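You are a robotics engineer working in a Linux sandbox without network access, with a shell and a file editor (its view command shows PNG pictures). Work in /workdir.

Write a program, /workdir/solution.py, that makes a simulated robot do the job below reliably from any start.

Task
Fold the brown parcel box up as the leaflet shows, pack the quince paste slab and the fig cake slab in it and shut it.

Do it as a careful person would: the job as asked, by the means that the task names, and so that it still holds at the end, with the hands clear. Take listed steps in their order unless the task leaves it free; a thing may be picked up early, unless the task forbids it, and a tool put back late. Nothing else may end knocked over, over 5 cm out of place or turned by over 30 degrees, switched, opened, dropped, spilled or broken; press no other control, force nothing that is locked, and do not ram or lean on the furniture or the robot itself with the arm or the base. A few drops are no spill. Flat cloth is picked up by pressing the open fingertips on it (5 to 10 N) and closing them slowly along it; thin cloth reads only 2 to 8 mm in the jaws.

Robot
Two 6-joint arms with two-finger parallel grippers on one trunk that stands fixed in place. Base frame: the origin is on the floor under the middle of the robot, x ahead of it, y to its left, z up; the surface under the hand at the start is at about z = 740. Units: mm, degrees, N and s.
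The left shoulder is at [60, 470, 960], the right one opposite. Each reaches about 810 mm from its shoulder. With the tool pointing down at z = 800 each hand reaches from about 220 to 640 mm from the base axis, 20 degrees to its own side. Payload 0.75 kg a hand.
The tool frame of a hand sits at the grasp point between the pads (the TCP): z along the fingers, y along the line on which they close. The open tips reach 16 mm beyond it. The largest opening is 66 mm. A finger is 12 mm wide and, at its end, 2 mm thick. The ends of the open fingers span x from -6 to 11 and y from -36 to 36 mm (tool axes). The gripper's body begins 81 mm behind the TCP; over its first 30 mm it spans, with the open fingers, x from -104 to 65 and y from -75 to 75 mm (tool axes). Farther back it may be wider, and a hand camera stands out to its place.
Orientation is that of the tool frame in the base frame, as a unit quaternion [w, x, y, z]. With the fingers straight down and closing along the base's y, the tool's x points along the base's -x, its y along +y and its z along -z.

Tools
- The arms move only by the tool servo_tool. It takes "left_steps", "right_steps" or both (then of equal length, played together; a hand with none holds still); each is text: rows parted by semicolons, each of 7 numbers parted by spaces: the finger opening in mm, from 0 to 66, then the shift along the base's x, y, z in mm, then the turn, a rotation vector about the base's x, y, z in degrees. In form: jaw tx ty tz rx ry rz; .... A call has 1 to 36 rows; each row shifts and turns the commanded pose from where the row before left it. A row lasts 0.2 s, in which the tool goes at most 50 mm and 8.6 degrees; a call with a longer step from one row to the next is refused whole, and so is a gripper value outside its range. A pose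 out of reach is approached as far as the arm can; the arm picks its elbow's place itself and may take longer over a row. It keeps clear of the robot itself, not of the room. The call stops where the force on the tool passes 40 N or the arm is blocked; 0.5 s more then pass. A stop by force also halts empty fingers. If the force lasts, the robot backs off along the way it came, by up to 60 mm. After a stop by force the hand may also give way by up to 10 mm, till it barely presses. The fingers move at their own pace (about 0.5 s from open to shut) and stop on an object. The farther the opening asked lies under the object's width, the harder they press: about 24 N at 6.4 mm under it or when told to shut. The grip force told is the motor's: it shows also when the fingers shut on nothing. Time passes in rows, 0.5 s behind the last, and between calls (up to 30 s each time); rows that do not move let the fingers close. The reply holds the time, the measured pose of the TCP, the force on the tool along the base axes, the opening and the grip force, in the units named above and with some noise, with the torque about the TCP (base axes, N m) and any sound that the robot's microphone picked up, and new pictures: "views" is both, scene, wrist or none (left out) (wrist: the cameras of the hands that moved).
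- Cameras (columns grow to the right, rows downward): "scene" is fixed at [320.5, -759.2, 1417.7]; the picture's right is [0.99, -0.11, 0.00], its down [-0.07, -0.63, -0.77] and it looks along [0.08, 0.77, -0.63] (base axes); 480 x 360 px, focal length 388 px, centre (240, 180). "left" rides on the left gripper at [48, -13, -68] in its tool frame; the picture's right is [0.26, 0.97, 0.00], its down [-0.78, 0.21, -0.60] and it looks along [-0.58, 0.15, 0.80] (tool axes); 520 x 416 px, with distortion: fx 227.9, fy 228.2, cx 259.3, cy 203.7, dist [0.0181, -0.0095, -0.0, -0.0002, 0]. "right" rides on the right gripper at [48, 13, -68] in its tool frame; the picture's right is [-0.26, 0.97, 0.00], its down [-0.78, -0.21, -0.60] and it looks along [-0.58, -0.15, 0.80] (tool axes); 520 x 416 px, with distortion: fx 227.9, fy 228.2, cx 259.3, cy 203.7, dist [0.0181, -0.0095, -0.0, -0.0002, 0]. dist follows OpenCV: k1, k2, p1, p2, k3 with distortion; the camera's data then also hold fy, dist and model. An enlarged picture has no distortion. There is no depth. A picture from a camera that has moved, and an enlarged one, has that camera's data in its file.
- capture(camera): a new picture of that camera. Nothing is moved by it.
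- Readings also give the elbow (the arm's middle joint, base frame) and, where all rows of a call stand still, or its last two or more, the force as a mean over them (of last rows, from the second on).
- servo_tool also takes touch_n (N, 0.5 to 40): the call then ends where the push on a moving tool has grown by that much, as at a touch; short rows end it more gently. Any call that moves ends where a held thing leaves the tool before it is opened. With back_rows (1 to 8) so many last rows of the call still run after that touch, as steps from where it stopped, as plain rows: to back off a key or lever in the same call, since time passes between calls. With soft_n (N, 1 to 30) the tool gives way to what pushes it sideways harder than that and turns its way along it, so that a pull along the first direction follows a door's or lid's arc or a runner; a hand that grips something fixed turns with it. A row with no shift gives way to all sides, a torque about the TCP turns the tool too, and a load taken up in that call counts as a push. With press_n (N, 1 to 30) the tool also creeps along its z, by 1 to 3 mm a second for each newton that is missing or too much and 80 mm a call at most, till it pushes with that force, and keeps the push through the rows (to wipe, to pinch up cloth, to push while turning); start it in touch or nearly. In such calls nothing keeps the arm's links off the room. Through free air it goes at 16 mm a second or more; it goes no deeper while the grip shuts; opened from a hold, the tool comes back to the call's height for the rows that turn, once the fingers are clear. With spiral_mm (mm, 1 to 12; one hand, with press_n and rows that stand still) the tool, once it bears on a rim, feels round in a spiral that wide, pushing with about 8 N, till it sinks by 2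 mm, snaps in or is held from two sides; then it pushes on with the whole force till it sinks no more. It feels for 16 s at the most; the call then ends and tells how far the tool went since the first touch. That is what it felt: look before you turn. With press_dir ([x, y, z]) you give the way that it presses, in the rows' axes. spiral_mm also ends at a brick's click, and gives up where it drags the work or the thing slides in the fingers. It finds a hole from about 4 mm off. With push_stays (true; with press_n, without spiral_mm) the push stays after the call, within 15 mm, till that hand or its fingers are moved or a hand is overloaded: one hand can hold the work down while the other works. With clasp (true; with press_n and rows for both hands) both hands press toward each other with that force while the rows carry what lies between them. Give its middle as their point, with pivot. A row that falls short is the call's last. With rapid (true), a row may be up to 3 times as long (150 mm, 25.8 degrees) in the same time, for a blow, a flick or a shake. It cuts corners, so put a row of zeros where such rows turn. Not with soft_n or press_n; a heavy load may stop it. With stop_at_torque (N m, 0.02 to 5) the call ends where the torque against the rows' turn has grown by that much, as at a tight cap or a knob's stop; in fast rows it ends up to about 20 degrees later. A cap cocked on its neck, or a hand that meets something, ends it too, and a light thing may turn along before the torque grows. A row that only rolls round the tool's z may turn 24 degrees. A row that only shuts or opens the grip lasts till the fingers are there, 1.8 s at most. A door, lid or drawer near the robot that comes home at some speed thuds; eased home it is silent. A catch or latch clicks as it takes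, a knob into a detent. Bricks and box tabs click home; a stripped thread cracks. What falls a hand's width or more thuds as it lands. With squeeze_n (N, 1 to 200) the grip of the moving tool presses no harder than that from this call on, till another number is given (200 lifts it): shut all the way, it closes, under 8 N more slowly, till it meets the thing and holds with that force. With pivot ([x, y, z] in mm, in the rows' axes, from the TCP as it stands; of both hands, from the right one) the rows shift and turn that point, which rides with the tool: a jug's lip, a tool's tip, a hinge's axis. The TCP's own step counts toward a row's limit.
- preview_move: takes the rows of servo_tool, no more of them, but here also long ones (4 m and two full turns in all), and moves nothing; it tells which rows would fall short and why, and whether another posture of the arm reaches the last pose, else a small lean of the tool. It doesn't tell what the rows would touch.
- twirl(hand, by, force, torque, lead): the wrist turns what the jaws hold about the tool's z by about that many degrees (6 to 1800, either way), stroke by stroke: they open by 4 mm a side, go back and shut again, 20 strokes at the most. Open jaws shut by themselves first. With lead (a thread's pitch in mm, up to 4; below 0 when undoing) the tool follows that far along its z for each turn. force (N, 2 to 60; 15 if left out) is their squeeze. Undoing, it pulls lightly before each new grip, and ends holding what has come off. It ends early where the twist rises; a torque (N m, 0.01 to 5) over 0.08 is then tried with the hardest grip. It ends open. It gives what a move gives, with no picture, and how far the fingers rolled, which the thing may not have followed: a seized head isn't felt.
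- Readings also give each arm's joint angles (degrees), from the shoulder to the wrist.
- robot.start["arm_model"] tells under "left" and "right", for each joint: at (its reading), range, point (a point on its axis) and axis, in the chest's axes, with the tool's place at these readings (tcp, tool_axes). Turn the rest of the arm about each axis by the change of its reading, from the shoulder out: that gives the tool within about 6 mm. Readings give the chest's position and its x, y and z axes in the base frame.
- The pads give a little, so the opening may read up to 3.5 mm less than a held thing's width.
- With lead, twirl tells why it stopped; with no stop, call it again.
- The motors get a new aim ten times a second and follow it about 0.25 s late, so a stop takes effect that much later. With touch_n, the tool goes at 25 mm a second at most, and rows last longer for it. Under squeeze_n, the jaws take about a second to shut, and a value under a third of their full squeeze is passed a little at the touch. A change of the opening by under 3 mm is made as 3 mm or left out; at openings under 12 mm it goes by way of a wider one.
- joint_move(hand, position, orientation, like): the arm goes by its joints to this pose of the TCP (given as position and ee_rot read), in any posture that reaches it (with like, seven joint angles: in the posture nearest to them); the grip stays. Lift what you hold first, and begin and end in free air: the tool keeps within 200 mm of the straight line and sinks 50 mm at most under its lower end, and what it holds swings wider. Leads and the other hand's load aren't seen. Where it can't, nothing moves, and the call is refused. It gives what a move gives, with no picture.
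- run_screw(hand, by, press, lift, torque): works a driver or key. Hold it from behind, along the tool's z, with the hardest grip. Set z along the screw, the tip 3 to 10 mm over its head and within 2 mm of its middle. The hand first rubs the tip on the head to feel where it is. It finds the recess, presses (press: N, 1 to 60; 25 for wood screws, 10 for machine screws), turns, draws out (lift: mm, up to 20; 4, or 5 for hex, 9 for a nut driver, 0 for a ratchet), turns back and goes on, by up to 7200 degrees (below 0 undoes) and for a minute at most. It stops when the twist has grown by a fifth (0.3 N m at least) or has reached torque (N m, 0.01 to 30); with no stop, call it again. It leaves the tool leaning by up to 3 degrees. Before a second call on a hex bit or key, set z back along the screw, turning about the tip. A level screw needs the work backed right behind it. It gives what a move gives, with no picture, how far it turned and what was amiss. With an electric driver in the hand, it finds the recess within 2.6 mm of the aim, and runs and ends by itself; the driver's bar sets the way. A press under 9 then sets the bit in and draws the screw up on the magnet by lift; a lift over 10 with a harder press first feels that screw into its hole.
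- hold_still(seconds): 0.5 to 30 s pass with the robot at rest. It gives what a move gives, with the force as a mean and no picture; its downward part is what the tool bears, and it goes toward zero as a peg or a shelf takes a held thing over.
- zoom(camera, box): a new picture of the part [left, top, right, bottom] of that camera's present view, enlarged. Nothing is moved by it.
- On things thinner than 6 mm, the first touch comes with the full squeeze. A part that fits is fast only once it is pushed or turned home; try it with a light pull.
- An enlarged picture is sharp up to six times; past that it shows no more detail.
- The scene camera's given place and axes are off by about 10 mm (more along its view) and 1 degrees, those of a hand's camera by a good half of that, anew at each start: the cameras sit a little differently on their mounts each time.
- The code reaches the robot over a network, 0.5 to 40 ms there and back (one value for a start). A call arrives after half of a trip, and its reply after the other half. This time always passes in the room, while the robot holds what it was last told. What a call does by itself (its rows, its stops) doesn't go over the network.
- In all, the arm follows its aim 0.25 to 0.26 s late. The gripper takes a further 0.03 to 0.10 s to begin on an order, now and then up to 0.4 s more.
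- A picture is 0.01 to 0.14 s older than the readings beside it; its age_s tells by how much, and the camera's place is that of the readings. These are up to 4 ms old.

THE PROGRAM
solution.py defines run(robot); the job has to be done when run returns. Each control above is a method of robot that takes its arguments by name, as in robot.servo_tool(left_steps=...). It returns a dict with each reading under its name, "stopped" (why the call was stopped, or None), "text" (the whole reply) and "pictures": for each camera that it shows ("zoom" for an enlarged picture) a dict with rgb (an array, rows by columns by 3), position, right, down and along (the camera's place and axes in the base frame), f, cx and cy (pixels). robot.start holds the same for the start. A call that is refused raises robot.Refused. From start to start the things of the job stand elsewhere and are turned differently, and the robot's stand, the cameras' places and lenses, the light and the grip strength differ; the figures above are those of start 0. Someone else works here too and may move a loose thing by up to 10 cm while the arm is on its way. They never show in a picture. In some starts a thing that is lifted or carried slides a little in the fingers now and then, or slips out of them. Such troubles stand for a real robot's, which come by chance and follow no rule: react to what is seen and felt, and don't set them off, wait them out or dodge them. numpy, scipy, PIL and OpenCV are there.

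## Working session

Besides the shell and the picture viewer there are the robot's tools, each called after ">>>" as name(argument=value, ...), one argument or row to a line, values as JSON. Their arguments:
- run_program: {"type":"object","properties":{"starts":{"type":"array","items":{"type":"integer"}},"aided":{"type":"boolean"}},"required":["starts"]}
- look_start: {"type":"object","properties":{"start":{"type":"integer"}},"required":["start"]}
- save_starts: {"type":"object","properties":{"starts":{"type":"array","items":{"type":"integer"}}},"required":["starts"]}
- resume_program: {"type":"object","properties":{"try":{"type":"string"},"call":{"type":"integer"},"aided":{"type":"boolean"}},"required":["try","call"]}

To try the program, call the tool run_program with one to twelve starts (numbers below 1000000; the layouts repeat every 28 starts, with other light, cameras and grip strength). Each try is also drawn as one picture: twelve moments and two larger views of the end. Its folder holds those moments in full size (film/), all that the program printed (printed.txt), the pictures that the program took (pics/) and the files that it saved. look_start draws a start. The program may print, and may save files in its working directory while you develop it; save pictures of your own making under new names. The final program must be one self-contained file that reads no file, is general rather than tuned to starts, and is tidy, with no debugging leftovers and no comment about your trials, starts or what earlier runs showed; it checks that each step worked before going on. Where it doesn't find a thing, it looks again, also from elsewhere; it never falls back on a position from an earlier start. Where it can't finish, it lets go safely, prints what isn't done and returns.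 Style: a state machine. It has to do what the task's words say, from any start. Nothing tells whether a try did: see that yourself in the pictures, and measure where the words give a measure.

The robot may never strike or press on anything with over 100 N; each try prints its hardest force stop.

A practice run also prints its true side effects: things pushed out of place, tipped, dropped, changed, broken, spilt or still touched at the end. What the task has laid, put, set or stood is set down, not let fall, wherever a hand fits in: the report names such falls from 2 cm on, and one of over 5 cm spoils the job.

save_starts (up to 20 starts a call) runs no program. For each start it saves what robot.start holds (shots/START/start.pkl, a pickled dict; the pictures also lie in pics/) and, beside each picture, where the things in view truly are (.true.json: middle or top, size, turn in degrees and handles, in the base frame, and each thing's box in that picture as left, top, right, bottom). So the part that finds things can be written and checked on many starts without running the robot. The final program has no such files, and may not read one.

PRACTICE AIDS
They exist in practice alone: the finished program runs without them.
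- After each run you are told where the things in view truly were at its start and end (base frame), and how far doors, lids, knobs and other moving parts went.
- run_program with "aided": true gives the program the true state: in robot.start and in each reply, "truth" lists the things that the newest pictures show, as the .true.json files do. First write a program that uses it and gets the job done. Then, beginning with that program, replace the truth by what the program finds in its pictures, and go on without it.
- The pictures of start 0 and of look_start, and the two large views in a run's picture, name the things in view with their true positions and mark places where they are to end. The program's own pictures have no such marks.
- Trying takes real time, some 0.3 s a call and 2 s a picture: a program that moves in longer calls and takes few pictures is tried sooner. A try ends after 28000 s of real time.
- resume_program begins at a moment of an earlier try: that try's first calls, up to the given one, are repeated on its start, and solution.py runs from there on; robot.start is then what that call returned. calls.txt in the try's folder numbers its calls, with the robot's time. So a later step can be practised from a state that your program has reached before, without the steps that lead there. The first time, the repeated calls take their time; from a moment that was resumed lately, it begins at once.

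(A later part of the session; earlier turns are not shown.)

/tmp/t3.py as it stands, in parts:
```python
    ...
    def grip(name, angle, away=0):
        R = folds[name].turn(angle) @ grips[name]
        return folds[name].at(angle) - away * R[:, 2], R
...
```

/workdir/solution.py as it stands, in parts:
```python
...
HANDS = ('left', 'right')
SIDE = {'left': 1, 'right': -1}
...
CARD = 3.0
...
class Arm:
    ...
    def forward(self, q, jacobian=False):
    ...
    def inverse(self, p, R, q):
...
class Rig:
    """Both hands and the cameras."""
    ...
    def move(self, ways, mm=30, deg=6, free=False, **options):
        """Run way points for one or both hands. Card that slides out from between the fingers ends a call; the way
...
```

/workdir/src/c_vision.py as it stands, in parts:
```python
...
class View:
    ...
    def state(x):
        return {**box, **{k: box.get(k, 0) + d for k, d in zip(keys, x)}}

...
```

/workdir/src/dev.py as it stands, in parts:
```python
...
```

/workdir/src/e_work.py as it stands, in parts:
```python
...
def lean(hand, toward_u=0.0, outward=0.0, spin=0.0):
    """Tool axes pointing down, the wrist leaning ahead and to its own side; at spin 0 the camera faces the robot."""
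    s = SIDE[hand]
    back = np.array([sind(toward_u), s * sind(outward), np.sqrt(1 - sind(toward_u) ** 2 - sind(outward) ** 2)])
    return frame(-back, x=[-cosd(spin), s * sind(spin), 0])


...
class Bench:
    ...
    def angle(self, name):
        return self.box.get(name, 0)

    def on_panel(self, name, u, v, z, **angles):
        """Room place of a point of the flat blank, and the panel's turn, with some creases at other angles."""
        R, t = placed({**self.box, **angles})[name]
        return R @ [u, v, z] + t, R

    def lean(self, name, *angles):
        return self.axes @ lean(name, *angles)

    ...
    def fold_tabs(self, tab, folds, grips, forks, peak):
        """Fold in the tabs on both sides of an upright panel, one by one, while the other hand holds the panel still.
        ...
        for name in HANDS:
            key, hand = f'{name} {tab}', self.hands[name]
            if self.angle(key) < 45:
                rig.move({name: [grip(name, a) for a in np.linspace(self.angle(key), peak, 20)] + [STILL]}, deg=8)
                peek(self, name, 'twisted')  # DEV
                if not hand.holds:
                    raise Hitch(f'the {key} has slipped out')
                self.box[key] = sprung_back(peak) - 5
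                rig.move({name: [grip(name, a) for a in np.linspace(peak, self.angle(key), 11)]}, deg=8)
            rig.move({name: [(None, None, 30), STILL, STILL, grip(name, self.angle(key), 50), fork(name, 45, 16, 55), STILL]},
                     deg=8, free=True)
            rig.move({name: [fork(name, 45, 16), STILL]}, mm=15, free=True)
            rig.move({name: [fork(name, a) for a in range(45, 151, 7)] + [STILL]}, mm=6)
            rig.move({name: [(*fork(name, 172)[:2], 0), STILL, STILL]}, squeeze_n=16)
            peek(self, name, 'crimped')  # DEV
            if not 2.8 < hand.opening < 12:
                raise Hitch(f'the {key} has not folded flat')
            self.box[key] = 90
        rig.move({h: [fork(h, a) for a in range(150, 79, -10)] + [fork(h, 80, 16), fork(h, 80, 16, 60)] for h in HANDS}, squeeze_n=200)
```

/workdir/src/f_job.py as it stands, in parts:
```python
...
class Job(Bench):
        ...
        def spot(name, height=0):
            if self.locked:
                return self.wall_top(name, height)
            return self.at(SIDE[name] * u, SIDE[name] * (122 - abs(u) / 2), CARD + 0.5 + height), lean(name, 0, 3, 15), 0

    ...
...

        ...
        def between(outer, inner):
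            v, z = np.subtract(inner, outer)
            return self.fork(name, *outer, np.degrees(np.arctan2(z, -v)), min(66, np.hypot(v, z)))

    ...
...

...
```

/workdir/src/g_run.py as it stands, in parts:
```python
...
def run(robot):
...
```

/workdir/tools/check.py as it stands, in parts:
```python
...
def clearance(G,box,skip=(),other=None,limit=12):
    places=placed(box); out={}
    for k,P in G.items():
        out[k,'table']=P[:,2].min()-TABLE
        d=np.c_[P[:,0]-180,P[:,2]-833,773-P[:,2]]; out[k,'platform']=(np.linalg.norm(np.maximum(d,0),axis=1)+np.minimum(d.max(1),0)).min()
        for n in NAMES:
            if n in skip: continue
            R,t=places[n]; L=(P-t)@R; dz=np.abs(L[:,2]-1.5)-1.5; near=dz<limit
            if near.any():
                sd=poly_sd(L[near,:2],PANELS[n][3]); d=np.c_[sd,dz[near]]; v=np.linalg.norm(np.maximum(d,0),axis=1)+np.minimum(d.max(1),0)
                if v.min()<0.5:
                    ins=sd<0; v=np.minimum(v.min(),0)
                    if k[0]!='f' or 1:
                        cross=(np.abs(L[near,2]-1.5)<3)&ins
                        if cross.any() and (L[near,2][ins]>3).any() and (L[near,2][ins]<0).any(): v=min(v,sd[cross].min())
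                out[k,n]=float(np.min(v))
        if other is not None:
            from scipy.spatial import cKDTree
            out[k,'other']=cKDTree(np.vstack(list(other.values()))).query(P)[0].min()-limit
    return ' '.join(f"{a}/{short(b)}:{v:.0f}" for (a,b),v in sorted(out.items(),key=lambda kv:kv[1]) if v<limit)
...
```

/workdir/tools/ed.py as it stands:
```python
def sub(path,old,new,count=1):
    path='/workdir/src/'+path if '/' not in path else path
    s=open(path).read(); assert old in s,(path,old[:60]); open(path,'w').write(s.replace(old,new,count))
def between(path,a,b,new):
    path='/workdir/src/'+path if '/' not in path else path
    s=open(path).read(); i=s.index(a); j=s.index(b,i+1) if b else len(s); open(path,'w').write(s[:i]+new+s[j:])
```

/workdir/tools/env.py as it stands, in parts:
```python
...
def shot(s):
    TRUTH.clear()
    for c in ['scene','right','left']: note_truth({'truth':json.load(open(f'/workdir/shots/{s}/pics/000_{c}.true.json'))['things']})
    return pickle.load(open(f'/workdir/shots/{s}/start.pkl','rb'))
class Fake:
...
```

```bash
        """Fold the front wall down over the floor, so far that it springs back to stand nearly upright."""
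        self.bring(FAR, 18)
        self.hold('right', 33, -17, self.lean('right', 7, 20, -90), 19, 140)
        self.fold_over('left', self.front_fold(35), self.lean('left', -12, 22, 90), self.angle('front'), 146)

    def fold_front_ears(self):
        if self.angle('base') < 3:
            self.bring(FAR, 30, 8)
        tilt, folds = self.angle('base') + self.angle('front') - 90, {}
        for h, s in SIDE.items():
            crease, R = self.on_panel('front', -90, s * 95, CARD / 2)
            folds[h] = Fold(crease, self.axes @ [0, -s, 0], 39, 160, R[:, 2])
        self.fold_tabs('front ear', folds, {h: self.lean(h, tilt, 0, -90) for h in HANDS},
                       {h: self.lean(h, tilt + 5, 15, -90) for h in HANDS}, 130)

    # ---- the side walls

    def front_grip(self, name, tipped):
        """Pose that pinches the front wall, with the box tipped back by that angle."""
        tip, _ = self.on_panel('front', -95, -SIDE[name] * 20, CARD / 2, base=tipped)
        return tip, self.lean(name, tipped + self.angle('front') - 88, 10, -90)

    def wall_grip(self, name, tipped):
        """Pose that pinches that hand's finished side wall, with the box tipped toward it by about that angle."""
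        heel, Q = self.at(0, SIDE[name] * 99.7, 0), rotv(self.axes[:, 0] * SIDE[name] * (4 - tipped))
        return heel + Q @ (self.at(-18, SIDE[name] * 95, 20) - heel), Q @ self.lean(name, -4, 0, 180)

    def take_hold(self, name, grip):
        """Pinch the box by that grip, slide it to the middle of the table and hold it down there."""
        spot, R = grip(name, self.angle('base'))
        self.pinch({name: (spot, R)}, 60, 45 if grip == self.front_grip else 65)
        down = grip(name, 2)
        self.box.update(x=MIDDLE[0], y=MIDDLE[1], yaw=0, base=0)
        self.rig.move({name: [down, grip(name, 2), (*grip(name, 0), None, -9 * UP), STILL]}, mm=8, deg=3)
        self.look(hands=[OTHER[name]])

    def crease_side(self, name, grip):
        """The other hand tips the box up by its grip, so that a finger gets under the flat side, and holds it
        down while the finger pushes the side nearly upright."""
        s, other = SIDE[name], OTHER[name]
        rest = self.hands[other].aim, self.hands[other].R

        def hold_down():
            peek(self, name, 'under')  # DEV
            self.rig.move({other: [rest, (None, None, None, -9 * UP), STILL]}, mm=8, deg=3)

        (low, R), (high, Q) = grip(other, 0), grip(other, 13)
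        self.rig.move({other: [(None, None, None, SLACK), (rest[0] + high - low, Q @ R.T @ rest[1]), STILL]}, mm=8, deg=3)
        fold = Fold(self.at(-30, s * 98.2, CARD / 2), self.axes @ [0, -s, 0], 136.4, 230)
        self.fold_over(name, fold, self.lean(name, 0, 33, 0), 8, 92, once_under=hold_down)
        self.look(name + ' outer', hands=[name])
        if self.angle(name + ' outer') < 20:
            raise Hitch(f'the {name} side has not come up')

    def raise_back(self, name):
        """Take the box over from the other hand by a back ear, and hold the back wall upright by that ear."""
        start = self.angle('back')

        def grip(angle):
            tip, R = self.ear_grip(name, angle, np.interp(angle, [start, 88], [18, -20]), 180)
            return tip, R, None, -np.interp(angle, [start, 88], [1, 12]) * UP

        self.pinch({name: grip(start)}, 36, 45, 140)
        self.stand_back([OTHER[name]])
        self.rig.move({name: [grip(a) for a in np.linspace(start, 88, 14)[1:]] + [STILL]})
        self.box['back'], aim = 60, 88
        for _ in range(4):
            self.look('back', hands=[OTHER[name]])
            if 81 < self.angle('back') < 91:
                return
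            aim += np.clip(86 - self.angle('back'), -10, 12)
            self.rig.move({name: [grip(aim), STILL, STILL]}, mm=2)
        raise Hitch('the back wall does not come upright')

    def brace(self, name):
        """Lay a finger across that hand's front ear and draw the front wall up by it, till the other finger lands on
        the back ear. The two ears then form an arch with the hand as its keystone."""
        s, R, start = SIDE[name], self.lean(name, -12, 50, -102.5), self.angle('front')

        def place(angle):
            return self.on_panel(name + ' front ear', -109.7, s * 136.3, CARD / 2, front=angle)[0] + self.axes @ [23.5, -s * 17.5, 0]

        def push(angle):
            return self.axes @ rotv([0, angle - 52, 0]) @ [(angle - start) / 10, 0, -10]

        self.travel({name: (place(start) + 15 * UP, R, 18)})
        way = [(place(a), R, None, push(a)) for a in np.linspace(start, 87, 8)]
        self.rig.move({name: [(place(start), R), *way, (None, None, None, -20 * UP), STILL]}, mm=5)
        self.box['front'] = 86

    def fork(self, name, v, z, tilt, jaw, finger=1):
        """Pose astride a side wall, by the place of the outer fingertip (finger 1) or the inner one (-1)."""
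        s = SIDE[name]
        R = self.lean(name, 0, tilt, np.interp(tilt, [12, 25], [180, np.interp(v, [140, 235], [166, 140])]))
        return self.at(-18, s * v, z) + finger * astride(self.axes @ [0, -s, 0], R, jaw), R, jaw

    def side_edge(self, name):
        """Distance and angle of a side's free edge from the crease of its outer wall."""
        s = SIDE[name]
        _, v, z = self.axes.T @ (self.on_panel(name + ' inner', 0, s * 231.8, CARD / 2)[0] - self.at(0, s * 98.2, CARD / 2))
        return np.hypot(v, z), np.degrees(np.arctan2(z, s * v))

    def roll_side(self, name):
        """Push a side up and over its ears with the inner finger; the outer one keeps the outer wall upright."""
        rig, hand, (length, start) = self.rig, self.hands[name], self.side_edge(name)

        def under_edge(a, gap=0, height=0):
            depth, jaw = np.interp(a, [start, 85], [14, 20]), np.interp(a, [start, 85], [24, 66])
            return self.fork(name, 100.7 + length * cosd(a) + gap, 1.5 + length * sind(a) - depth + height, 28, jaw, -1)

        def between(outer, inner):
            v, z = np.subtract(inner, outer)
            return self.fork(name, *outer, np.degrees(np.arctan2(z, -v)), min(66, np.hypot(v, z)))

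        self.travel({name: under_edge(start, 20, 10)}, 150)
        rig.move({name: [under_edge(start, 15)] + [under_edge(a) for a in np.linspace(start, 90, 8)] + [STILL]}, mm=15)
        peek(self, name, 'upright')  # DEV
        over = (((132, 78), (74, 109)), ((114, 61), (56, 92)), ((99, 54), (51, 80)))
        rig.move({name: [between(*tips) for tips in over] + [STILL]}, mm=8)
        peek(self, name, 'broken')  # DEV
        down = (((99.5, 38), (50, 57)), ((99.7, 29), (58, 40)), ((99.7, 23), (68, 30)), ((99.7, 17), (72, 19)), ((99.7, 9), (71, 9)))
        rig.move({name: [between(*tips) for tips in down] + [STILL]}, mm=5, deg=3, free=True)
        peek(self, name, 'down')  # DEV
        wall = hand.tip - astride(self.axes @ [0, -SIDE[name], 0], hand.axes, hand.opening - 9)
        rig.move({name: [(wall, self.lean(name, 0, 3, 180), 0), STILL, STILL]}, mm=5, squeeze_n=200)
        peek(self, name, 'pinch')  # DEV

    def lock_side(self, name):
        """From the pinch on a rolled side, press down and lean the outer finger on its top till the tabs click in."""
        s, tip, R = SIDE[name], self.hands[name].tip, self.lean(name, 0, 0, 180)
        corner = np.r_[tip[:2], TABLE + 67] + self.axes @ [0, s * 4.5, 0]
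        for tilt in (0, 6, 10, 14, 18):
            Q = rotv(self.axes[:, 0] * s * tilt)
            spot = corner + Q @ (tip - corner - self.axes @ [0, s * max(0, tilt - 5) * 0.48, 0])
            self.rig.move({name: [(spot, Q @ R, 0, -14 * UP), STILL]}, deg=2)
            peek(self, name, f'tilt {tilt}')  # DEV
            if 'click' in self.rig.reply.get('heard', ''):
                self.box.update({name + ' outer': 90, name + ' top': 81, name + ' inner': 98, 'front': 88, 'back': 88})
                return self.locked.add(name)
        raise Hitch(f'the {name} tabs have not clicked in')

    def close_left(self):
        self.take_hold('right', self.front_grip)
        if self.angle('left outer') < 20:
            self.crease_side('left', self.front_grip)
        self.raise_back('left')
        self.brace('right')
        self.box['left outer'] -= 12
        self.look('left outer', 'front', 'back', hands=['left'])
        if not 78 < self.angle('back') < 93:
            raise Hitch('the back wall has not stayed upright')
        self.roll_side('left')
        self.lock_side('left')
        self.let_go(['left'])

    def close_right(self):
        self.take_hold('left', self.wall_grip)
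        if self.angle('right outer') < 20:
            self.crease_side('right', self.wall_grip)
        self.roll_side('right')
        self.lock_side('right')
        self.let_go(['right'])

    # ---- the lid

    def lid_angle(self):
        """How far the lid leans forward from upright."""
        return self.angle('back') + self.angle('lid') - 90

    def fold_wings(self):
        self.bring(MIDDLE, 20, 8)
        folds, poses = {}, {h: self.lean(h, -self.lid_angle(), 30, 90) for h in HANDS}
        for h, s in SIDE.items():
            crease, R = self.on_panel('lid', 188, s * 87.2, CARD / 2)
            folds[h] = Fold(crease, self.axes @ [0, -s, 0], 40, 250, R[:, 2])
        self.fold_tabs('wing', folds, poses, poses, 125)

    def steady(self):
        """The left hand holds the box down by the top of its side wall."""
        self.bring(RIGHT, 12)
        self.travel({'left': self.wall_top('left', 12)})
        self.rig.move({'left': [self.wall_top('left'), (None, None, None, -20 * UP), STILL]}, mm=5)

    def flap_fold(self, lid):
        crease, R = self.on_panel('lid', 231.4, 15, CARD / 2, lid=lid + 90 - self.angle('back'))
        return Fold(crease, -R[:, 0], 44, 420, R[:, 2])

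    def bend_flap(self):
        """Pinch the flap and swing it level; then the upper finger pushes it on round. It keeps enough spring to
        hold the lid shut by bearing on the front wall."""
        self.steady()
        rig, start = self.rig, self.lid_angle()
        fold = self.flap_fold(start)

        def grip(a):
            return fold.at(a), self.lean('right', -start - 0.88 * a, 0, 90)

        def finger(a, gap=0):
            R = self.lean('right', -start - np.interp(a, [90, 140], [76, 60]), 0, 90)
            return fold.at(a, side=1) + astride(fold.inward, R, 26) - gap * R[:, 2], R, 26

        self.pinch({'right': grip(self.angle('flap'))}, 40, 35, CLEAR)
        rig.move({'right': [grip(a) for a in np.linspace(self.angle('flap'), 88, 15)] + [STILL]})
        snap(self, 'level')  # DEV
        rig.move({'right': [finger(a) for a in np.linspace(92, 140, 11)] + [STILL]})
        snap(self, 'round')  # DEV
        rig.move({'right': [finger(a) for a in np.linspace(135, 70, 8)] + [finger(70, 40)]})

    def shut_lid(self):
        """One finger brings the lid down, the other keeps the flap bent in till it is behind the front wall."""
        self.steady()
        rig, start = self.rig, self.lid_angle()

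        def fork(lid, flap=115, away=0):
            fold, tilt = self.flap_fold(lid), np.interp(lid, [0, 68], [10, -42])
            R, front = self.lean('right', tilt, 0, 90), fold.at(flap, 37, 1)
            jaw = ((front - fold.crease) @ fold.up + CARD / 2) / cosd(lid + tilt) + np.interp(flap, [106, 115], [16, 0])
            push = (lid - start) / 18 * fold.up + fold.push(flap, (flap - 70) / 50, 0)
            return front - astride(fold.up, R, jaw) - away * R[:, 2], R, jaw, push

        def press(lid, force):
            tilt, jaw, u = (np.interp(lid, [68, 82], ends) for ends in ([-42, -25], [40, 50], [201, 210]))
            R, spot = self.lean('right', tilt, 0, 90), self.on_panel('lid', u, 15, 0, lid=lid + 90 - self.angle('back'))[0]
            return spot + astride(-self.axes[:, 0], R, jaw), R, jaw, -force * UP

        self.travel({'right': fork(start, 70, 35)}, 238)
        rig.move({'right': [fork(start, 70, 10), STILL]}, mm=8, free=True)
        rig.move({'right': [fork(start, a) for a in range(70, 116, 9)] + [STILL]}, mm=8)
        snap(self, 'fork')  # DEV
        rig.move({'right': [fork(a) for a in np.linspace(start, 66, 14)] + [STILL]})
        snap(self, '66')  # DEV
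        rig.move({'right': [press(a, 6) for a in (68, 70, 73, 76, 79, 82)] + [STILL]})
        snap(self, '82')  # DEV
        rig.move({'right': [press(a, 6) for a in (85, 88, 90)] + [press(90, 12), STILL]})
        snap(self, 'pressed')  # DEV
        self.let_go(['right'])


''')
open('src/g_run.py','w').write('''# ---------------------------------------------------------------- the state machine

State = namedtuple('State', 'goal reached work creases tries')


def states(job):
    """The states in their order: what each is to bring about, the test for that, its work, and the creases it moves."""
    def bent(goal, creases, least, work, tries=4):
        return State(goal, lambda: min(map(job.angle, creases)) > least, work, creases, tries)

    return [
        State('box found', lambda: job.calibrated, job.survey, [], 3),
        *(State(slab + ' out of the way', partial(job.lies_aside, slab), partial(job.put_aside, slab), [], 8) for slab in SLABS),
        *(bent(h + ' back ear in', [h + ' back ear'], 78, partial(job.fold_back_ear, h)) for h in HANDS),
        bent('back wall creased', ['back'], 31, job.crease_back),
        bent('front wall creased', ['front'], 30, job.crease_front),
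        bent('front wall up', ['front'], 60, job.stand_front),
        bent('front ears in', [h + ' front ear' for h in HANDS], 76, job.fold_front_ears),
        State('left side locked', lambda: 'left' in job.locked, job.close_left, [], 4),
        State('right side locked', lambda: 'right' in job.locked, job.close_right, [], 4),
        *(State(slab + ' packed', partial(job.packed.__contains__, slab), partial(job.pack, slab), [], 6) for slab in SLABS),
        bent('wings in', [h + ' wing' for h in HANDS], 76, job.fold_wings),
        bent('flap bent', ['flap'], 45, job.bend_flap),
        bent('lid shut', ['lid'], 84, job.shut_lid),
    ]


def run(robot):
    """Work on the first state whose goal is not reached, look at the outcome, and choose again."""
    job = Job(robot)
    job = begin(job)  # DEV
    machine, tried = states(job), Counter()
    while True:
        open_states = [state for state in machine if not job.calibrated or not state.reached()]
        if not open_states:
            return print('The box is folded, packed and shut.')
        state = open_states[0]
        if tried[state.goal] == state.tries:
            return print('Not done:', ', '.join(state.goal for state in open_states))
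        tried[state.goal] += 1
        if enter(job, state, tried): return  # DEV
        try:
            state.work()
        except (Hitch, robot.Refused) as hitch:
            print(f'{state.goal}: {hitch}')
            log('HITCH', hitch)  # DEV
        if job.calibrated:
            job.look(*(key for key in state.creases if job.angle(key) != 90))
''')
sub('src/a_math.py','import re\n','import re\nfrom collections import Counter, namedtuple\nfrom functools import partial\n')
sub('src/d_arms.py','''    def sync(self):''','''    @property
    def holds(self):
        return self.jaw == 0 and self.opening > 1

    def sync(self):''')
# dev helpers
s=open('src/dev.py').read()
s=s.replace('print(','log(')
s=s.replace("TRUTH={};","""def log(*a):
    with open('log.txt','a') as f: print(*a,file=f)
STOP=None; MAXTRY=9
def begin(job):
    robot=job.rig.robot
    return load_state(Job,robot,STATE) if STATE else new_job(robot)
def enter(job,state,tried):
    save_state(job,state.goal.replace(' ','_')); log(f'== #{job.rig.robot.n} t={job.rig.reply["t"]:.0f}',state.goal,tried[state.goal])
    return state.goal==STOP or (tried[state.goal]>MAXTRY and 'way' not in state.goal and not(state.goal=='back wall creased' and tried[state.goal]<4))
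TRUTH={}; WHERE={};""",1)
s=s.replace("FRESH.update(d); TRUTH.update(d)","""FRESH.update(d); TRUTH.update(d)
    for k in ('box',*SLABS):
        if k in d:
            c=np.array(d[k]['centre'])
            if k in WHERE and np.linalg.norm(c-WHERE[k])>15: log('   MOVED',k,WHERE[k],'->',c,d[k]['yaw'],d[k]['tilt'])
            WHERE[k]=c""")
s=s.replace("    LOG.append({n:(h.joints,h.q+h.lag,h.force,np.array(rig.reply[n+'_torque']),h.lag) for n,h in rig.hands.items()})\n","")
s=s.replace("""    low=rig.reply['text'].lower()
    if any(w in low for w in('click','sound','heard','thud','microph')): extra.append('SOUND '+' '.join(l for l in low.split('\\n') if any(w in l for w in('click','sound','heard','thud','microph'))))
""","")
s=s.replace("log('NOTE',","log(f'NOTE#{rig.robot.n}',")
s=s.replace("b=TRUTH['box']; return {'x':b['centre'][0],","b=TRUTH['box']; return {'base':b['tilt'],'x':b['centre'][0],")
open('src/dev.py','w').write(s+'\n')
open('tools/build.py','w').write('''"""build.py [exp.py] [state.pkl]  -> solution.py (dev);  build.py final -> tidy solution.py"""
import sys,glob,base64
parts=sorted(glob.glob('/workdir/src/[a-y]_*.py'))
src=''.join(open(p).read() for p in parts); args=sys.argv[1:]
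if args==['final']:
    src=''.join(l for l in src.splitlines(True) if not l.rstrip().endswith('# DEV'))
else:
    src+=open('/workdir/src/dev.py').read()
    st=[a for a in args if a.endswith('.pkl')]
    src+='\\nSTATE=%r\\n'%(base64.b64encode(open(st[0],'rb').read()).decode() if st else None)
    for a in args:
        if a.endswith('.py'): src+=open(a).read()+'\\n'
        elif '=' in a: src+=a+'\\n'
open('/workdir/solution.py','w').write(src); compile(src,'solution.py','exec')
''')
E
cat > /tmp/t3.py <<'E'
exec(open('/workdir/tools/check.py').read())
job=Job(Fake(shot(0)))
def test(tab,folds,grips,forks,peak):
    def grip(name, angle, away=0):
        R = folds[name].turn(angle) @ grips[name]
        return folds[name].at(angle) - away * R[:, 2], R
    def fork(name, angle, gap=0, away=0):
        fold, R = folds[name], forks[name]
        finger = fold.at(angle, 32, 1) - (4 + gap) * fold.inward
        jaw = 32 * sind(max(angle, 90)) + np.interp(angle, [90, 150], [10, 3])
        return finger - jaw / 2 * fold.up - away * R[:, 2], R, jaw + gap / 2
    def C(n,tip,R,jaw): h=job.hands[n]; return cloud(h,tip,R,jaw,h.posture(tip,R,False))
    L=C('left',*fork('left',172)[:2],5)
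    for a in (60,90,110,peak): print(tab,a,clearance(C('right',*grip('right',a),2),{**job.box,'right '+tab:a,'left '+tab:172},skip=['right '+tab],other=L,limit=30))
    print('both',clearance(C('right',*fork('right',172)[:2],5),job.box,skip=NAMES,other=L,limit=30))
job.fold_tabs=test; job.bring=lambda *a:None
job.box={'x':378,'y':0,'yaw':0,'front':72,'back':36,'left back ear':90,'right back ear':90}; job.fold_front_ears()
def C(n,tip,R,jaw): h=job.hands[n]; q=h.posture(tip,R,False); return cloud(h,tip,R,jaw,q)
job.box.update({'x':345,'front':68,'left front ear':90,'right front ear':90,'left outer':39})
Rr=C('right',*job.front_grip('right',0),2); print('hold',clearance(Rr,job.box,skip=['front'],limit=30),job.hands['right'].posture(*job.front_grip('right',0),False))
tip,R=job.ear_grip('left',36,18,180)
for b in (0,45,100): print('handover',b,clearance(C('left',tip-b*R[:,2],R,36),job.box,skip=['left back ear'],other=Rr,limit=30))
job.box={'x':345,'y':0,'yaw':0,'front':89,'back':89,**{f'{h} {k}':a for h in HANDS for k,a in(('outer',90),('top',81),('inner',98),('front ear',90),('back ear',90))}}; job.fold_wings()
E
python3 /tmp/t3.py
```

```text
front ear 60 f+/front:26 f-/front:26
front ear 90 rail/other:14 f+/front:25 f-/front:26
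front ear 110 rail/other:-3 f+/front:18 f-/front:25
front ear 130 rail/other:-8 f+/front:8 block/other:10 body/other:12 f-/front:22 f+/other:27
both cam/other:19
hold rail/platform:-5 [ 72.6  38.2  89.3 -25.7  39.2 175. ]
handover 0 f-/lo:26
handover 45 
handover 100 
wing 60 
wing 90 
wing 110 rail/other:15 body/other:23
wing 125 body/other:1 rail/other:4 rail/flap:8 block/other:17 f+/flap:20 f+/lid:21 arm/other:22 body/flap:25 f-/lid:28
both block/other:-6
```

```bash
cd /workdir && python3 - <<'E'
exec(open('tools/ed.py').read())
sub('e_work.py','''                rig.move({name: [grip(name, a) for a in np.linspace(peak, self.angle(key), 11)]}, deg=8)
            rig.move(''','''                rig.move({name: [grip(name, a) for a in np.linspace(peak, self.angle(key), 11)]}, deg=8)
        for name in HANDS:
            key, hand = f'{name} {tab}', self.hands[name]
            rig.move(''')
between('f_job.py','    def front_grip','    def wall_grip','''    def front_grip(self, name, tipped):
        """Pose that pinches the front wall upright, with the box tipped back by that angle."""
        front = max(86 - tipped, self.angle('front'))
        tip, _ = self.on_panel('front', -95, -SIDE[name] * 20, CARD / 2, base=tipped, front=front)
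        return tip, self.lean(name, tipped + front - 89, 10, -90)

''')
sub('f_job.py','''        folds, poses = {}, {h: self.lean(h, -self.lid_angle(), 30, 90) for h in HANDS}
''','''        tilt, folds = -self.lid_angle(), {}
''')
sub('f_job.py',"self.fold_tabs('wing', folds, poses, poses, 125)","""self.fold_tabs('wing', folds, {h: self.lean(h, tilt, 30, 90) for h in HANDS},
                       {h: self.lean(h, tilt, 36, 90) for h in HANDS}, 125)""")
E
python3 /tmp/t3.py | grep -v '^wing\|^front'; python3 - <<'E'
exec(open('/workdir/tools/env.py').read())
print(Rig(Fake(shot(0))).hands['right'].arm.range)
E
cat > tools/dry.py <<'E'
"""Kinematic dry run of solution.py (dev build) from saved start N: prints REACH / SINGULAR warnings and exceptions."""
import pickle,base64,builtins,sys,json
G={}; exec(open('/workdir/solution.py').read(),G); G['STATE']=None; G['STOP']=None
import numpy as np
from scipy.spatial.transform import Rotation
GUESS={'back ear':88,'top':0,'back':[27,38,86],'front':[41,72,86],'outer':40,'flap':65,'lid':90}
class Dry:
    Refused=RuntimeError
    def __init__(s,n):
        s.start=pickle.load(open(f'/workdir/shots/{n}/start.pkl','rb')); G['TRUTH'].clear(); G['WHERE'].clear()
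        for c in ['scene','right','left']: G['note_truth']({'truth':json.load(open(f'/workdir/shots/{n}/pics/000_{c}.true.json'))['things']})
        s.arm={n:G['Arm'](s.start['arm_model'][n],np.array(s.start['chest position'],float)) for n in G['HANDS']}
        s.r=dict(s.start); s.cmd={}; s.q={}; s.rows=0; s.calls=0; s.sq=200
        H={n:G['Hand'](n,s.start).__dict__ for n in s.arm}
        for n in s.arm: s.cmd[n]=H[n]['command']; s.q[n]=H[n]['joints']; s.set(n,H[n]['jaw'])
        s.start=dict(s.r); s.r['heard']='click'
    def set(s,n,jaw):
        s.q[n]=s.arm[n].inverse(*s.cmd[n],s.q[n])[0]; p,R=s.arm[n].forward(s.q[n]); x,y,z,w=Rotation.from_matrix(R).as_quat()
        s.r.update({n+'_position':p,n+'_ee_rot':[w,x,y,z],n+'_joint angles':np.insert(s.q[n],2,0),n+'_opening':max(jaw,{4:46,16:5}.get(s.sq,2.)),'stopped':None,n+'_torque':[0,0,0]})
    def servo_tool(s,**k):
        s.sq=k.get('squeeze_n',s.sq); s.calls+=1
        for n in s.arm:
            for row in filter(None,k.get(n+'_steps','').split(';')):
                v=np.array(row.split(),float); assert 0<=v[0]<=66,v
                s.cmd[n]=(s.cmd[n][0]+v[1:4],G['rotv'](v[4:])@s.cmd[n][1]); s.set(n,v[0]); s.rows+=1
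                if HOOK: HOOK(s)
        return dict(s.r)
    def hold_still(s,**k): return dict(s.r)
HOOK=None
def sync(self):
    if not hasattr(self,'q'): self.q=self.joints; self.command=self.arm.forward(self.q)
    self.aim,self.R=self.arm.forward(self.q+self.offset); self.aim=self.aim+self.R@G['TIP']; self.push=np.zeros(3)
G['Hand'].sync=sync
_read=G['Hand'].read
def read(self,reply):
    _read(self,reply)
    if hasattr(self,'aim'): self.tip,self.axes=self.aim,self.R
G['Hand'].read=read
G['remark']=lambda rig:G['WARNED'].clear()
NOW={'state':'','tag':''}
def mark(job,*a,**k): NOW['tag']=a[-1] if a else ''; NOW['job']=job
for f in('snap','peek','save_state','closeup','truth'): G[f]=mark
SL={}
G['find_slabs']=lambda *a,**k:dict(SL)
G['Rig'].view=G['Rig'].close_view=lambda self,*a,**k:None
G['report']=lambda *a:None
if hasattr(G['Bench'],'check_place'): G['Bench'].check_place=lambda *a:None
def track(box,views,moved):
    box=dict(box)
    for key in moved:
        g=GUESS.get(key,GUESS.get(key.split(' ',1)[-1],box.get(key,0)))
        box[key]=g if np.isscalar(g) else ([a for a in g if a>box.get(key,0)+5] or g[-1:])[0]
    return box,{},700
G['track_box']=track
_down=G['Job'].set_down
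def set_down(self,name,slab,spot,R): SL[slab]=np.r_[spot[:2],SL[slab][2]]; _down(self,name,slab,spot,R)
G['Job'].set_down=set_down
def survey(self):
    T=G['true_box'](); self.box={k:T[k] for k in('x','y','yaw')}; self.calibrated=True
    SL.update({k:np.r_[G['TRUTH'][k]['centre'][:2],G['TRUTH'][k]['yaw']] for k in G['SLABS']})
G['Job'].survey=survey
def log(*a):
    if a[0].startswith('=='): NOW.update(state=a[1],tag='')
    if a[0] in('REACH','SINGULAR','HITCH'): builtins.print(' ',NOW['state'],'after',NOW['tag'],':',*a)
G['log']=log
if __name__=='__main__':
    for n in sys.argv[1:] or [0]:
        d=Dry(n); G['run'](d); print(n,d.rows,'rows',d.calls,'calls')
E
python3 tools/build.py && python3 tools/dry.py 0 17
```

```text
both cam/other:19
hold  [ 64.5  40.9  80.5   2.1  48.3 152.9]
handover 0 block/other:-0 f+/other:19 rail/other:22 f-/lo:26 body/other:28
handover 45 
handover 100 
both block/other:27
[[-175.  175.]
 [-104.   70.]
 [   2.  178.]
 [-175.  175.]
 [-105.  126.]
 [-175.  175.]]
The box is folded, packed and shut.
0 3412 rows 234 calls
The box is folded, packed and shut.
17 3424 rows 234 calls
```

```bash
cd /workdir && python3 - <<'E'
exec(open('tools/ed.py').read())
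sub('f_job.py','''        tilt, folds = -self.lid_angle(), {}
''','''        folds, poses = {}, {h: self.lean(h, -self.lid_angle(), 30, 90) for h in HANDS}
''')
sub('f_job.py',"""self.fold_tabs('wing', folds, {h: self.lean(h, tilt, 30, 90) for h in HANDS},
                       {h: self.lean(h, tilt, 36, 90) for h in HANDS}, 125)""","self.fold_tabs('wing', folds, poses, poses, 125)")
sub('/workdir/tools/check.py',".min()-limit",".min()")
E
python3 tools/build.py MAXTRY=2 && python3 tools/dry.py 0
```

```text
The box is folded, packed and shut.
0 3410 rows 234 calls
```

>>> run_program(
  starts=[0,1],
  aided=true,
)

```text
start 0: the program crashed; ended at 666 s after 424 calls; force stops 0; side effects: sweet box flap is still touched; sweet box front is still touched; sweet box lid is still touched; picture: runs/095_start0/film.png
truly, at the start (base frame, mm): brown parcel box middle [331.0, 38.0, 741.0], turned -89.0 degrees; quince paste slab middle [463.0, 295.0, 750.0], turned -106.0 degrees; brown parcel box inside top [335.0, 38.0, 743.0], turned -89.0 degrees; fig cake slab middle [377.0, -335.0, 750.0], turned -114.0 degrees; brown parcel box left back ear middle [416.0, 160.0, 741.0], turned to 0.0 degrees (shut 90.0, open 0.0); brown parcel box right wall top middle [334.0, -129.0, 741.0], turned to 0.0 degrees (shut 90.0, open 0.0); brown parcel box right inner wall middle [335.0, -164.0, 741.0], turned to 0.0 degrees (shut 90.0, open 0.0); brown parcel box left wall top middle [327.0, 205.0, 741.0], turned to 0.0 degrees (shut 90.0, open 0.0); brown parcel box left inner wall middle [326.0, 240.0, 741.0], turned to 0.0 degrees (shut 90.0, open 0.0); brown parcel box right outer wall middle [334.0, -93.0, 741.0], turned to -0.0 degrees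 (shut 90.0, open 0.0); brown parcel box left outer wall middle [328.0, 169.0, 741.0], turned to -0.0 degrees (shut 90.0, open 0.0); brown parcel box right front ear middle [246.0, -84.0, 741.0], turned to -0.0 degrees (shut 90.0, open 0.0); brown parcel box left lid wing middle [505.0, 153.0, 741.0], turned to 0.0 degrees (shut 90.0, open 0.0); brown parcel box right back ear middle [421.0, -80.0, 741.0], turned to 0.0 degrees (shut 90.0, open 0.0); brown parcel box left front ear middle [241.0, 156.0, 741.0], turned to -0.0 degrees (shut 90.0, open 0.0); brown parcel box back wall middle [420.0, 40.0, 741.0], turned to -0.0 degrees (shut 90.0, open 0.0)
truly, at the end (base frame, mm): brown parcel box middle [464.0, 0.0, 741.0], turned -84.0 degrees; quince paste slab middle [469.0, 33.0, 753.0], turned -173.0 degrees; brown parcel box inside top [468.0, 1.0, 743.0], turned -84.0 degrees; fig cake slab middle [471.0, -35.0, 753.0], turned 8.0 degrees; brown parcel box front wall middle [407.0, -6.0, 774.0], turned to 87.6 degrees (shut 90.0, open 0.0); brown parcel box right front ear middle [442.0, -98.0, 774.0], turned to 89.5 degrees (shut 90.0, open 0.0); brown parcel box right wall top middle [475.0, -94.0, 807.0], turned to 83.9 degrees (shut 90.0, open 0.0); brown parcel box right inner wall middle [474.0, -90.0, 775.0], turned to 95.5 degrees (shut 90.0, open 0.0); brown parcel box right outer wall middle [475.0, -98.0, 774.0], turned to 89.6 degrees (shut 90.0, open 0.0); brown parcel box lid middle [481.0, 2.0, 842.0], turned to 52.0 degrees (shut 90.0, open 0.0); brown parcel box right lid wing middle [494.0, -108.0, 842.0], turned to -1.2 degrees (shut 90.0, open 0.0); brown parcel box tuck flap middle [469.0, 1.0, 882.0], turned to -129.6 degrees (shut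 90.0, open 0.0); brown parcel box back wall middle [522.0, 7.0, 774.0], turned to 87.7 degrees (shut 90.0, open 0.0); brown parcel box left front ear middle [421.0, 91.0, 774.0], turned to 89.5 degrees (shut 90.0, open 0.0); brown parcel box left inner wall middle [454.0, 91.0, 775.0], turned to 95.8 degrees (shut 90.0, open 0.0); brown parcel box left wall top middle [454.0, 95.0, 807.0], turned to 83.6 degrees (shut 90.0, open 0.0)
truly, parts that move: brown parcel box left back ear turns from 90 (shut) to 0 (open) degrees: 0 at the start, 0 to 172 on the way, 89.5 at the end; brown parcel box right wall top turns from 90 (shut) to 0 (open) degrees: 0 at the start, 0 to 99.2 on the way, 83.9 at the end; brown parcel box right inner wall turns from 90 (shut) to 0 (open) degrees: 0 at the start, 0 to 110.1 on the way, 95.5 at the end; brown parcel box left wall top turns from 90 (shut) to 0 (open) degrees: 0 at the start, -0.8 to 98.2 on the way, 83.6 at the end; brown parcel box left inner wall turns from 90 (shut) to 0 (open) degrees: 0 at the start, -0.6 to 108.1 on the way, 95.8 at the end; brown parcel box right outer wall turns from 90 (shut) to 0 (open) degrees: -0 at the start, -2.6 to 90.4 on the way, 89.6 at the end; brown parcel box left outer wall turns from 90 (shut) to 0 (open) degrees: -0 at the start, -0 to 90.4 on the way, 89.6 at the end; brown parcel box right front ear turns from 90 (shut) to 0 (open) degrees: -0 at the start, -19.3 to 172 on the way, 89.5 at the end
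fig cake slab out of the way: the fig cake slab is not to be seen
fig cake slab out of the way: the fig cake slab is not to be seen
fig cake slab out of the way: the fig cake slab is not to be seen
fig cake slab out of the way: the fig cake slab is not in the fingers
fig cake slab out of the way: the fig cake slab is not in the fingers
Traceback (most recent call last):
  File "solution.py", line 1324, in run
    job.look(*(key for key in state.creases if job.angle(key) != 90))
    ~~~~~~~~^^^^^^^^^^^^^^^^^^^^^^^^^^^^^^^^^^^^^^^^^^^^^^^^^^^^^^^^^
  File "solution.py", line 677, in look
    self.stand_back(hands)
    ~~~~~~~~~~~~~~~^^^^^^^
  File "solution.py", line 728, in stand_back
    self.travel({h: (post, lean(h, 0, 0, 10), 66) for h, post in posts.items()}, CLEAR)
    ~~~~~~~~~~~^^^^^^^^^^^^^^^^^^^^^^^^^^^^^^^^^^^^^^^^^^^^^^^^^^^^^^^^^^^^^^^^^^^^^^^^
  File "solution.py", line 697, in travel
    self.rig.move({h: self.way_to(h, *pose[:3], height) for h, pose in poses.items()}, mm=40, deg=8, free=True, squeeze_n=200)
    ~~~~~~~~~~~~~^^^^^^^^^^^^^^^^^^^^^^^^^^^^^^^^^^^^^^^^^^^^^^^^^^^^^^^^^^^^^^^^^^^^^^^^^^^^^^^^^^^^^^^^^^^^^^^^^^^^^^^^^^^^^
  File "solution.py", line 529, in move
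    raise Hitch(stop)
<run_path>.Hitch: stopped in row 1 (left hand): the arm was blocked (hand on the other arm); the commanded pose is now the measured one

start 1: the program ran to its end; ended at 177 s after 136 calls; force stops 0; side effects: none; picture: runs/095_start1/film.png
truly, at the start (base frame, mm): brown parcel box middle [334.0, -54.0, 741.0], turned -87.0 degrees; quince paste slab middle [351.0, 340.0, 750.0], turned 29.0 degrees; brown parcel box inside top [338.0, -53.0, 743.0], turned -87.0 degrees; fig cake slab middle [490.0, -339.0, 750.0], turned -94.0 degrees; brown parcel box right wall top middle [343.0, -220.0, 741.0], turned to 0.0 degrees (shut 90.0, open 0.0); brown parcel box right outer wall middle [341.0, -185.0, 741.0], turned to -0.0 degrees (shut 90.0, open 0.0); brown parcel box right inner wall middle [345.0, -256.0, 741.0], turned to 0.0 degrees (shut 90.0, open 0.0); brown parcel box right back ear middle [428.0, -169.0, 741.0], turned to 0.0 degrees (shut 90.0, open 0.0); brown parcel box right front ear middle [253.0, -178.0, 741.0], turned to -0.0 degrees (shut 90.0, open 0.0); brown parcel box left front ear middle [240.0, 61.0, 741.0], turned to -0.0 degrees (shut 90.0, open 0.0); brown parcel box left wall top middle [325.0, 113.0, 741.0], turned to 0.0 degrees (shut 90.0, open 0.0); brown parcel box left inner wall middle [323.0, 148.0, 741.0], turned to 0.0 degrees (shut 90.0, open 0.0); brown parcel box left outer wall middle [327.0, 77.0, 741.0], turned to -0.0 degrees (shut 90.0, open 0.0); brown parcel box right lid wing middle [516.0, -155.0, 741.0], turned to 0.0 degrees (shut 90.0, open 0.0); brown parcel box back wall middle [423.0, -49.0, 741.0], turned to -0.0 degrees (shut 90.0, open 0.0); brown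 parcel box front wall middle [245.0, -58.0, 741.0], turned to 0.0 degrees (shut 90.0, open 0.0)
truly, at the end (base frame, mm): brown parcel box middle [334.0, -54.0, 741.0], turned -87.0 degrees; quince paste slab middle [351.0, 340.0, 750.0], turned 29.0 degrees; brown parcel box inside top [338.0, -53.0, 743.0], turned -87.0 degrees; fig cake slab middle [490.0, -339.0, 750.0], turned -94.0 degrees; brown parcel box left inner wall middle [323.0, 148.0, 741.0], turned to 0.0 degrees (shut 90.0, open 0.0); brown parcel box left wall top middle [325.0, 113.0, 741.0], turned to 0.0 degrees (shut 90.0, open 0.0); brown parcel box right inner wall middle [345.0, -256.0, 741.0], turned to 0.0 degrees (shut 90.0, open 0.0); brown parcel box right wall top middle [343.0, -220.0, 741.0], turned to 0.0 degrees (shut 90.0, open 0.0); brown parcel box left outer wall middle [327.0, 77.0, 741.0], turned to -0.0 degrees (shut 90.0, open 0.0); brown parcel box right outer wall middle [341.0, -185.0, 741.0], turned to -0.0 degrees (shut 90.0, open 0.0); brown parcel box right front ear middle [253.0, -178.0, 741.0], turned to -0.0 degrees (shut 90.0, open 0.0); brown parcel box left front ear middle [240.0, 61.0, 741.0], turned to -0.0 degrees (shut 90.0, open 0.0); brown parcel box left back ear middle [415.0, 71.0, 741.0], turned to 0.0 degrees (shut 90.0, open 0.0); brown parcel box right back ear middle [428.0, -169.0, 741.0], turned to 0.0 degrees (shut 90.0, open 0.0); brown parcel box front wall middle [245.0, -58.0, 741.0], turned to 0.0 degrees (shut 90.0, open 0.0); brown parcel box left lid wing middle [504.0, 67.0, 741.0], turned to 0.0 degrees (shut 90.0, open 0.0)
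truly, parts that move: brown parcel box right wall top turns from 90 (shut) to 0 (open) degrees: 0 at the start, 0 to 0 on the way, 0 at the end; brown parcel box right outer wall turns from 90 (shut) to 0 (open) degrees: -0 at the start, -0 to -0 on the way, -0 at the end; brown parcel box right inner wall turns from 90 (shut) to 0 (open) degrees: 0 at the start, 0 to 0 on the way, 0 at the end; brown parcel box right back ear turns from 90 (shut) to 0 (open) degrees: 0 at the start, 0 to 0 on the way, 0 at the end; brown parcel box right front ear turns from 90 (shut) to 0 (open) degrees: -0 at the start, -0 to -0 on the way, -0 at the end; brown parcel box left front ear turns from 90 (shut) to 0 (open) degrees: -0 at the start, -0 to -0 on the way, -0 at the end; brown parcel box left wall top turns from 90 (shut) to 0 (open) degrees: 0 at the start, 0 to 0 on the way, 0 at the end; brown parcel box left inner wall turns from 90 (shut) to 0 (open) degrees: 0 at the start, 0 to 0 on the way, 0 at the end
quince paste slab out of the way: the quince paste slab is not where it was
quince paste slab out of the way: the quince paste slab is not where it was
quince paste slab out of the way: the quince paste slab is not where it was
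quince paste slab out of the way: the quince paste slab is not where it was
quince paste slab out of the way: the quince paste slab is not where it was
quince paste slab out of the way: the quince paste slab is not where it was
quince paste slab out of the way: the quince paste slab is not where it was
quince paste slab out of the way: the quince paste slab is not where it was
Not done: quince paste slab out of the way, fig cake slab out of the way, left back ear in, right back ear in, back wall creased, front wall creased, front wall up, front ears in, left side locked, right side locked, quince paste slab packed, fig cake slab packed, wings in, flap bent, lid shut
```

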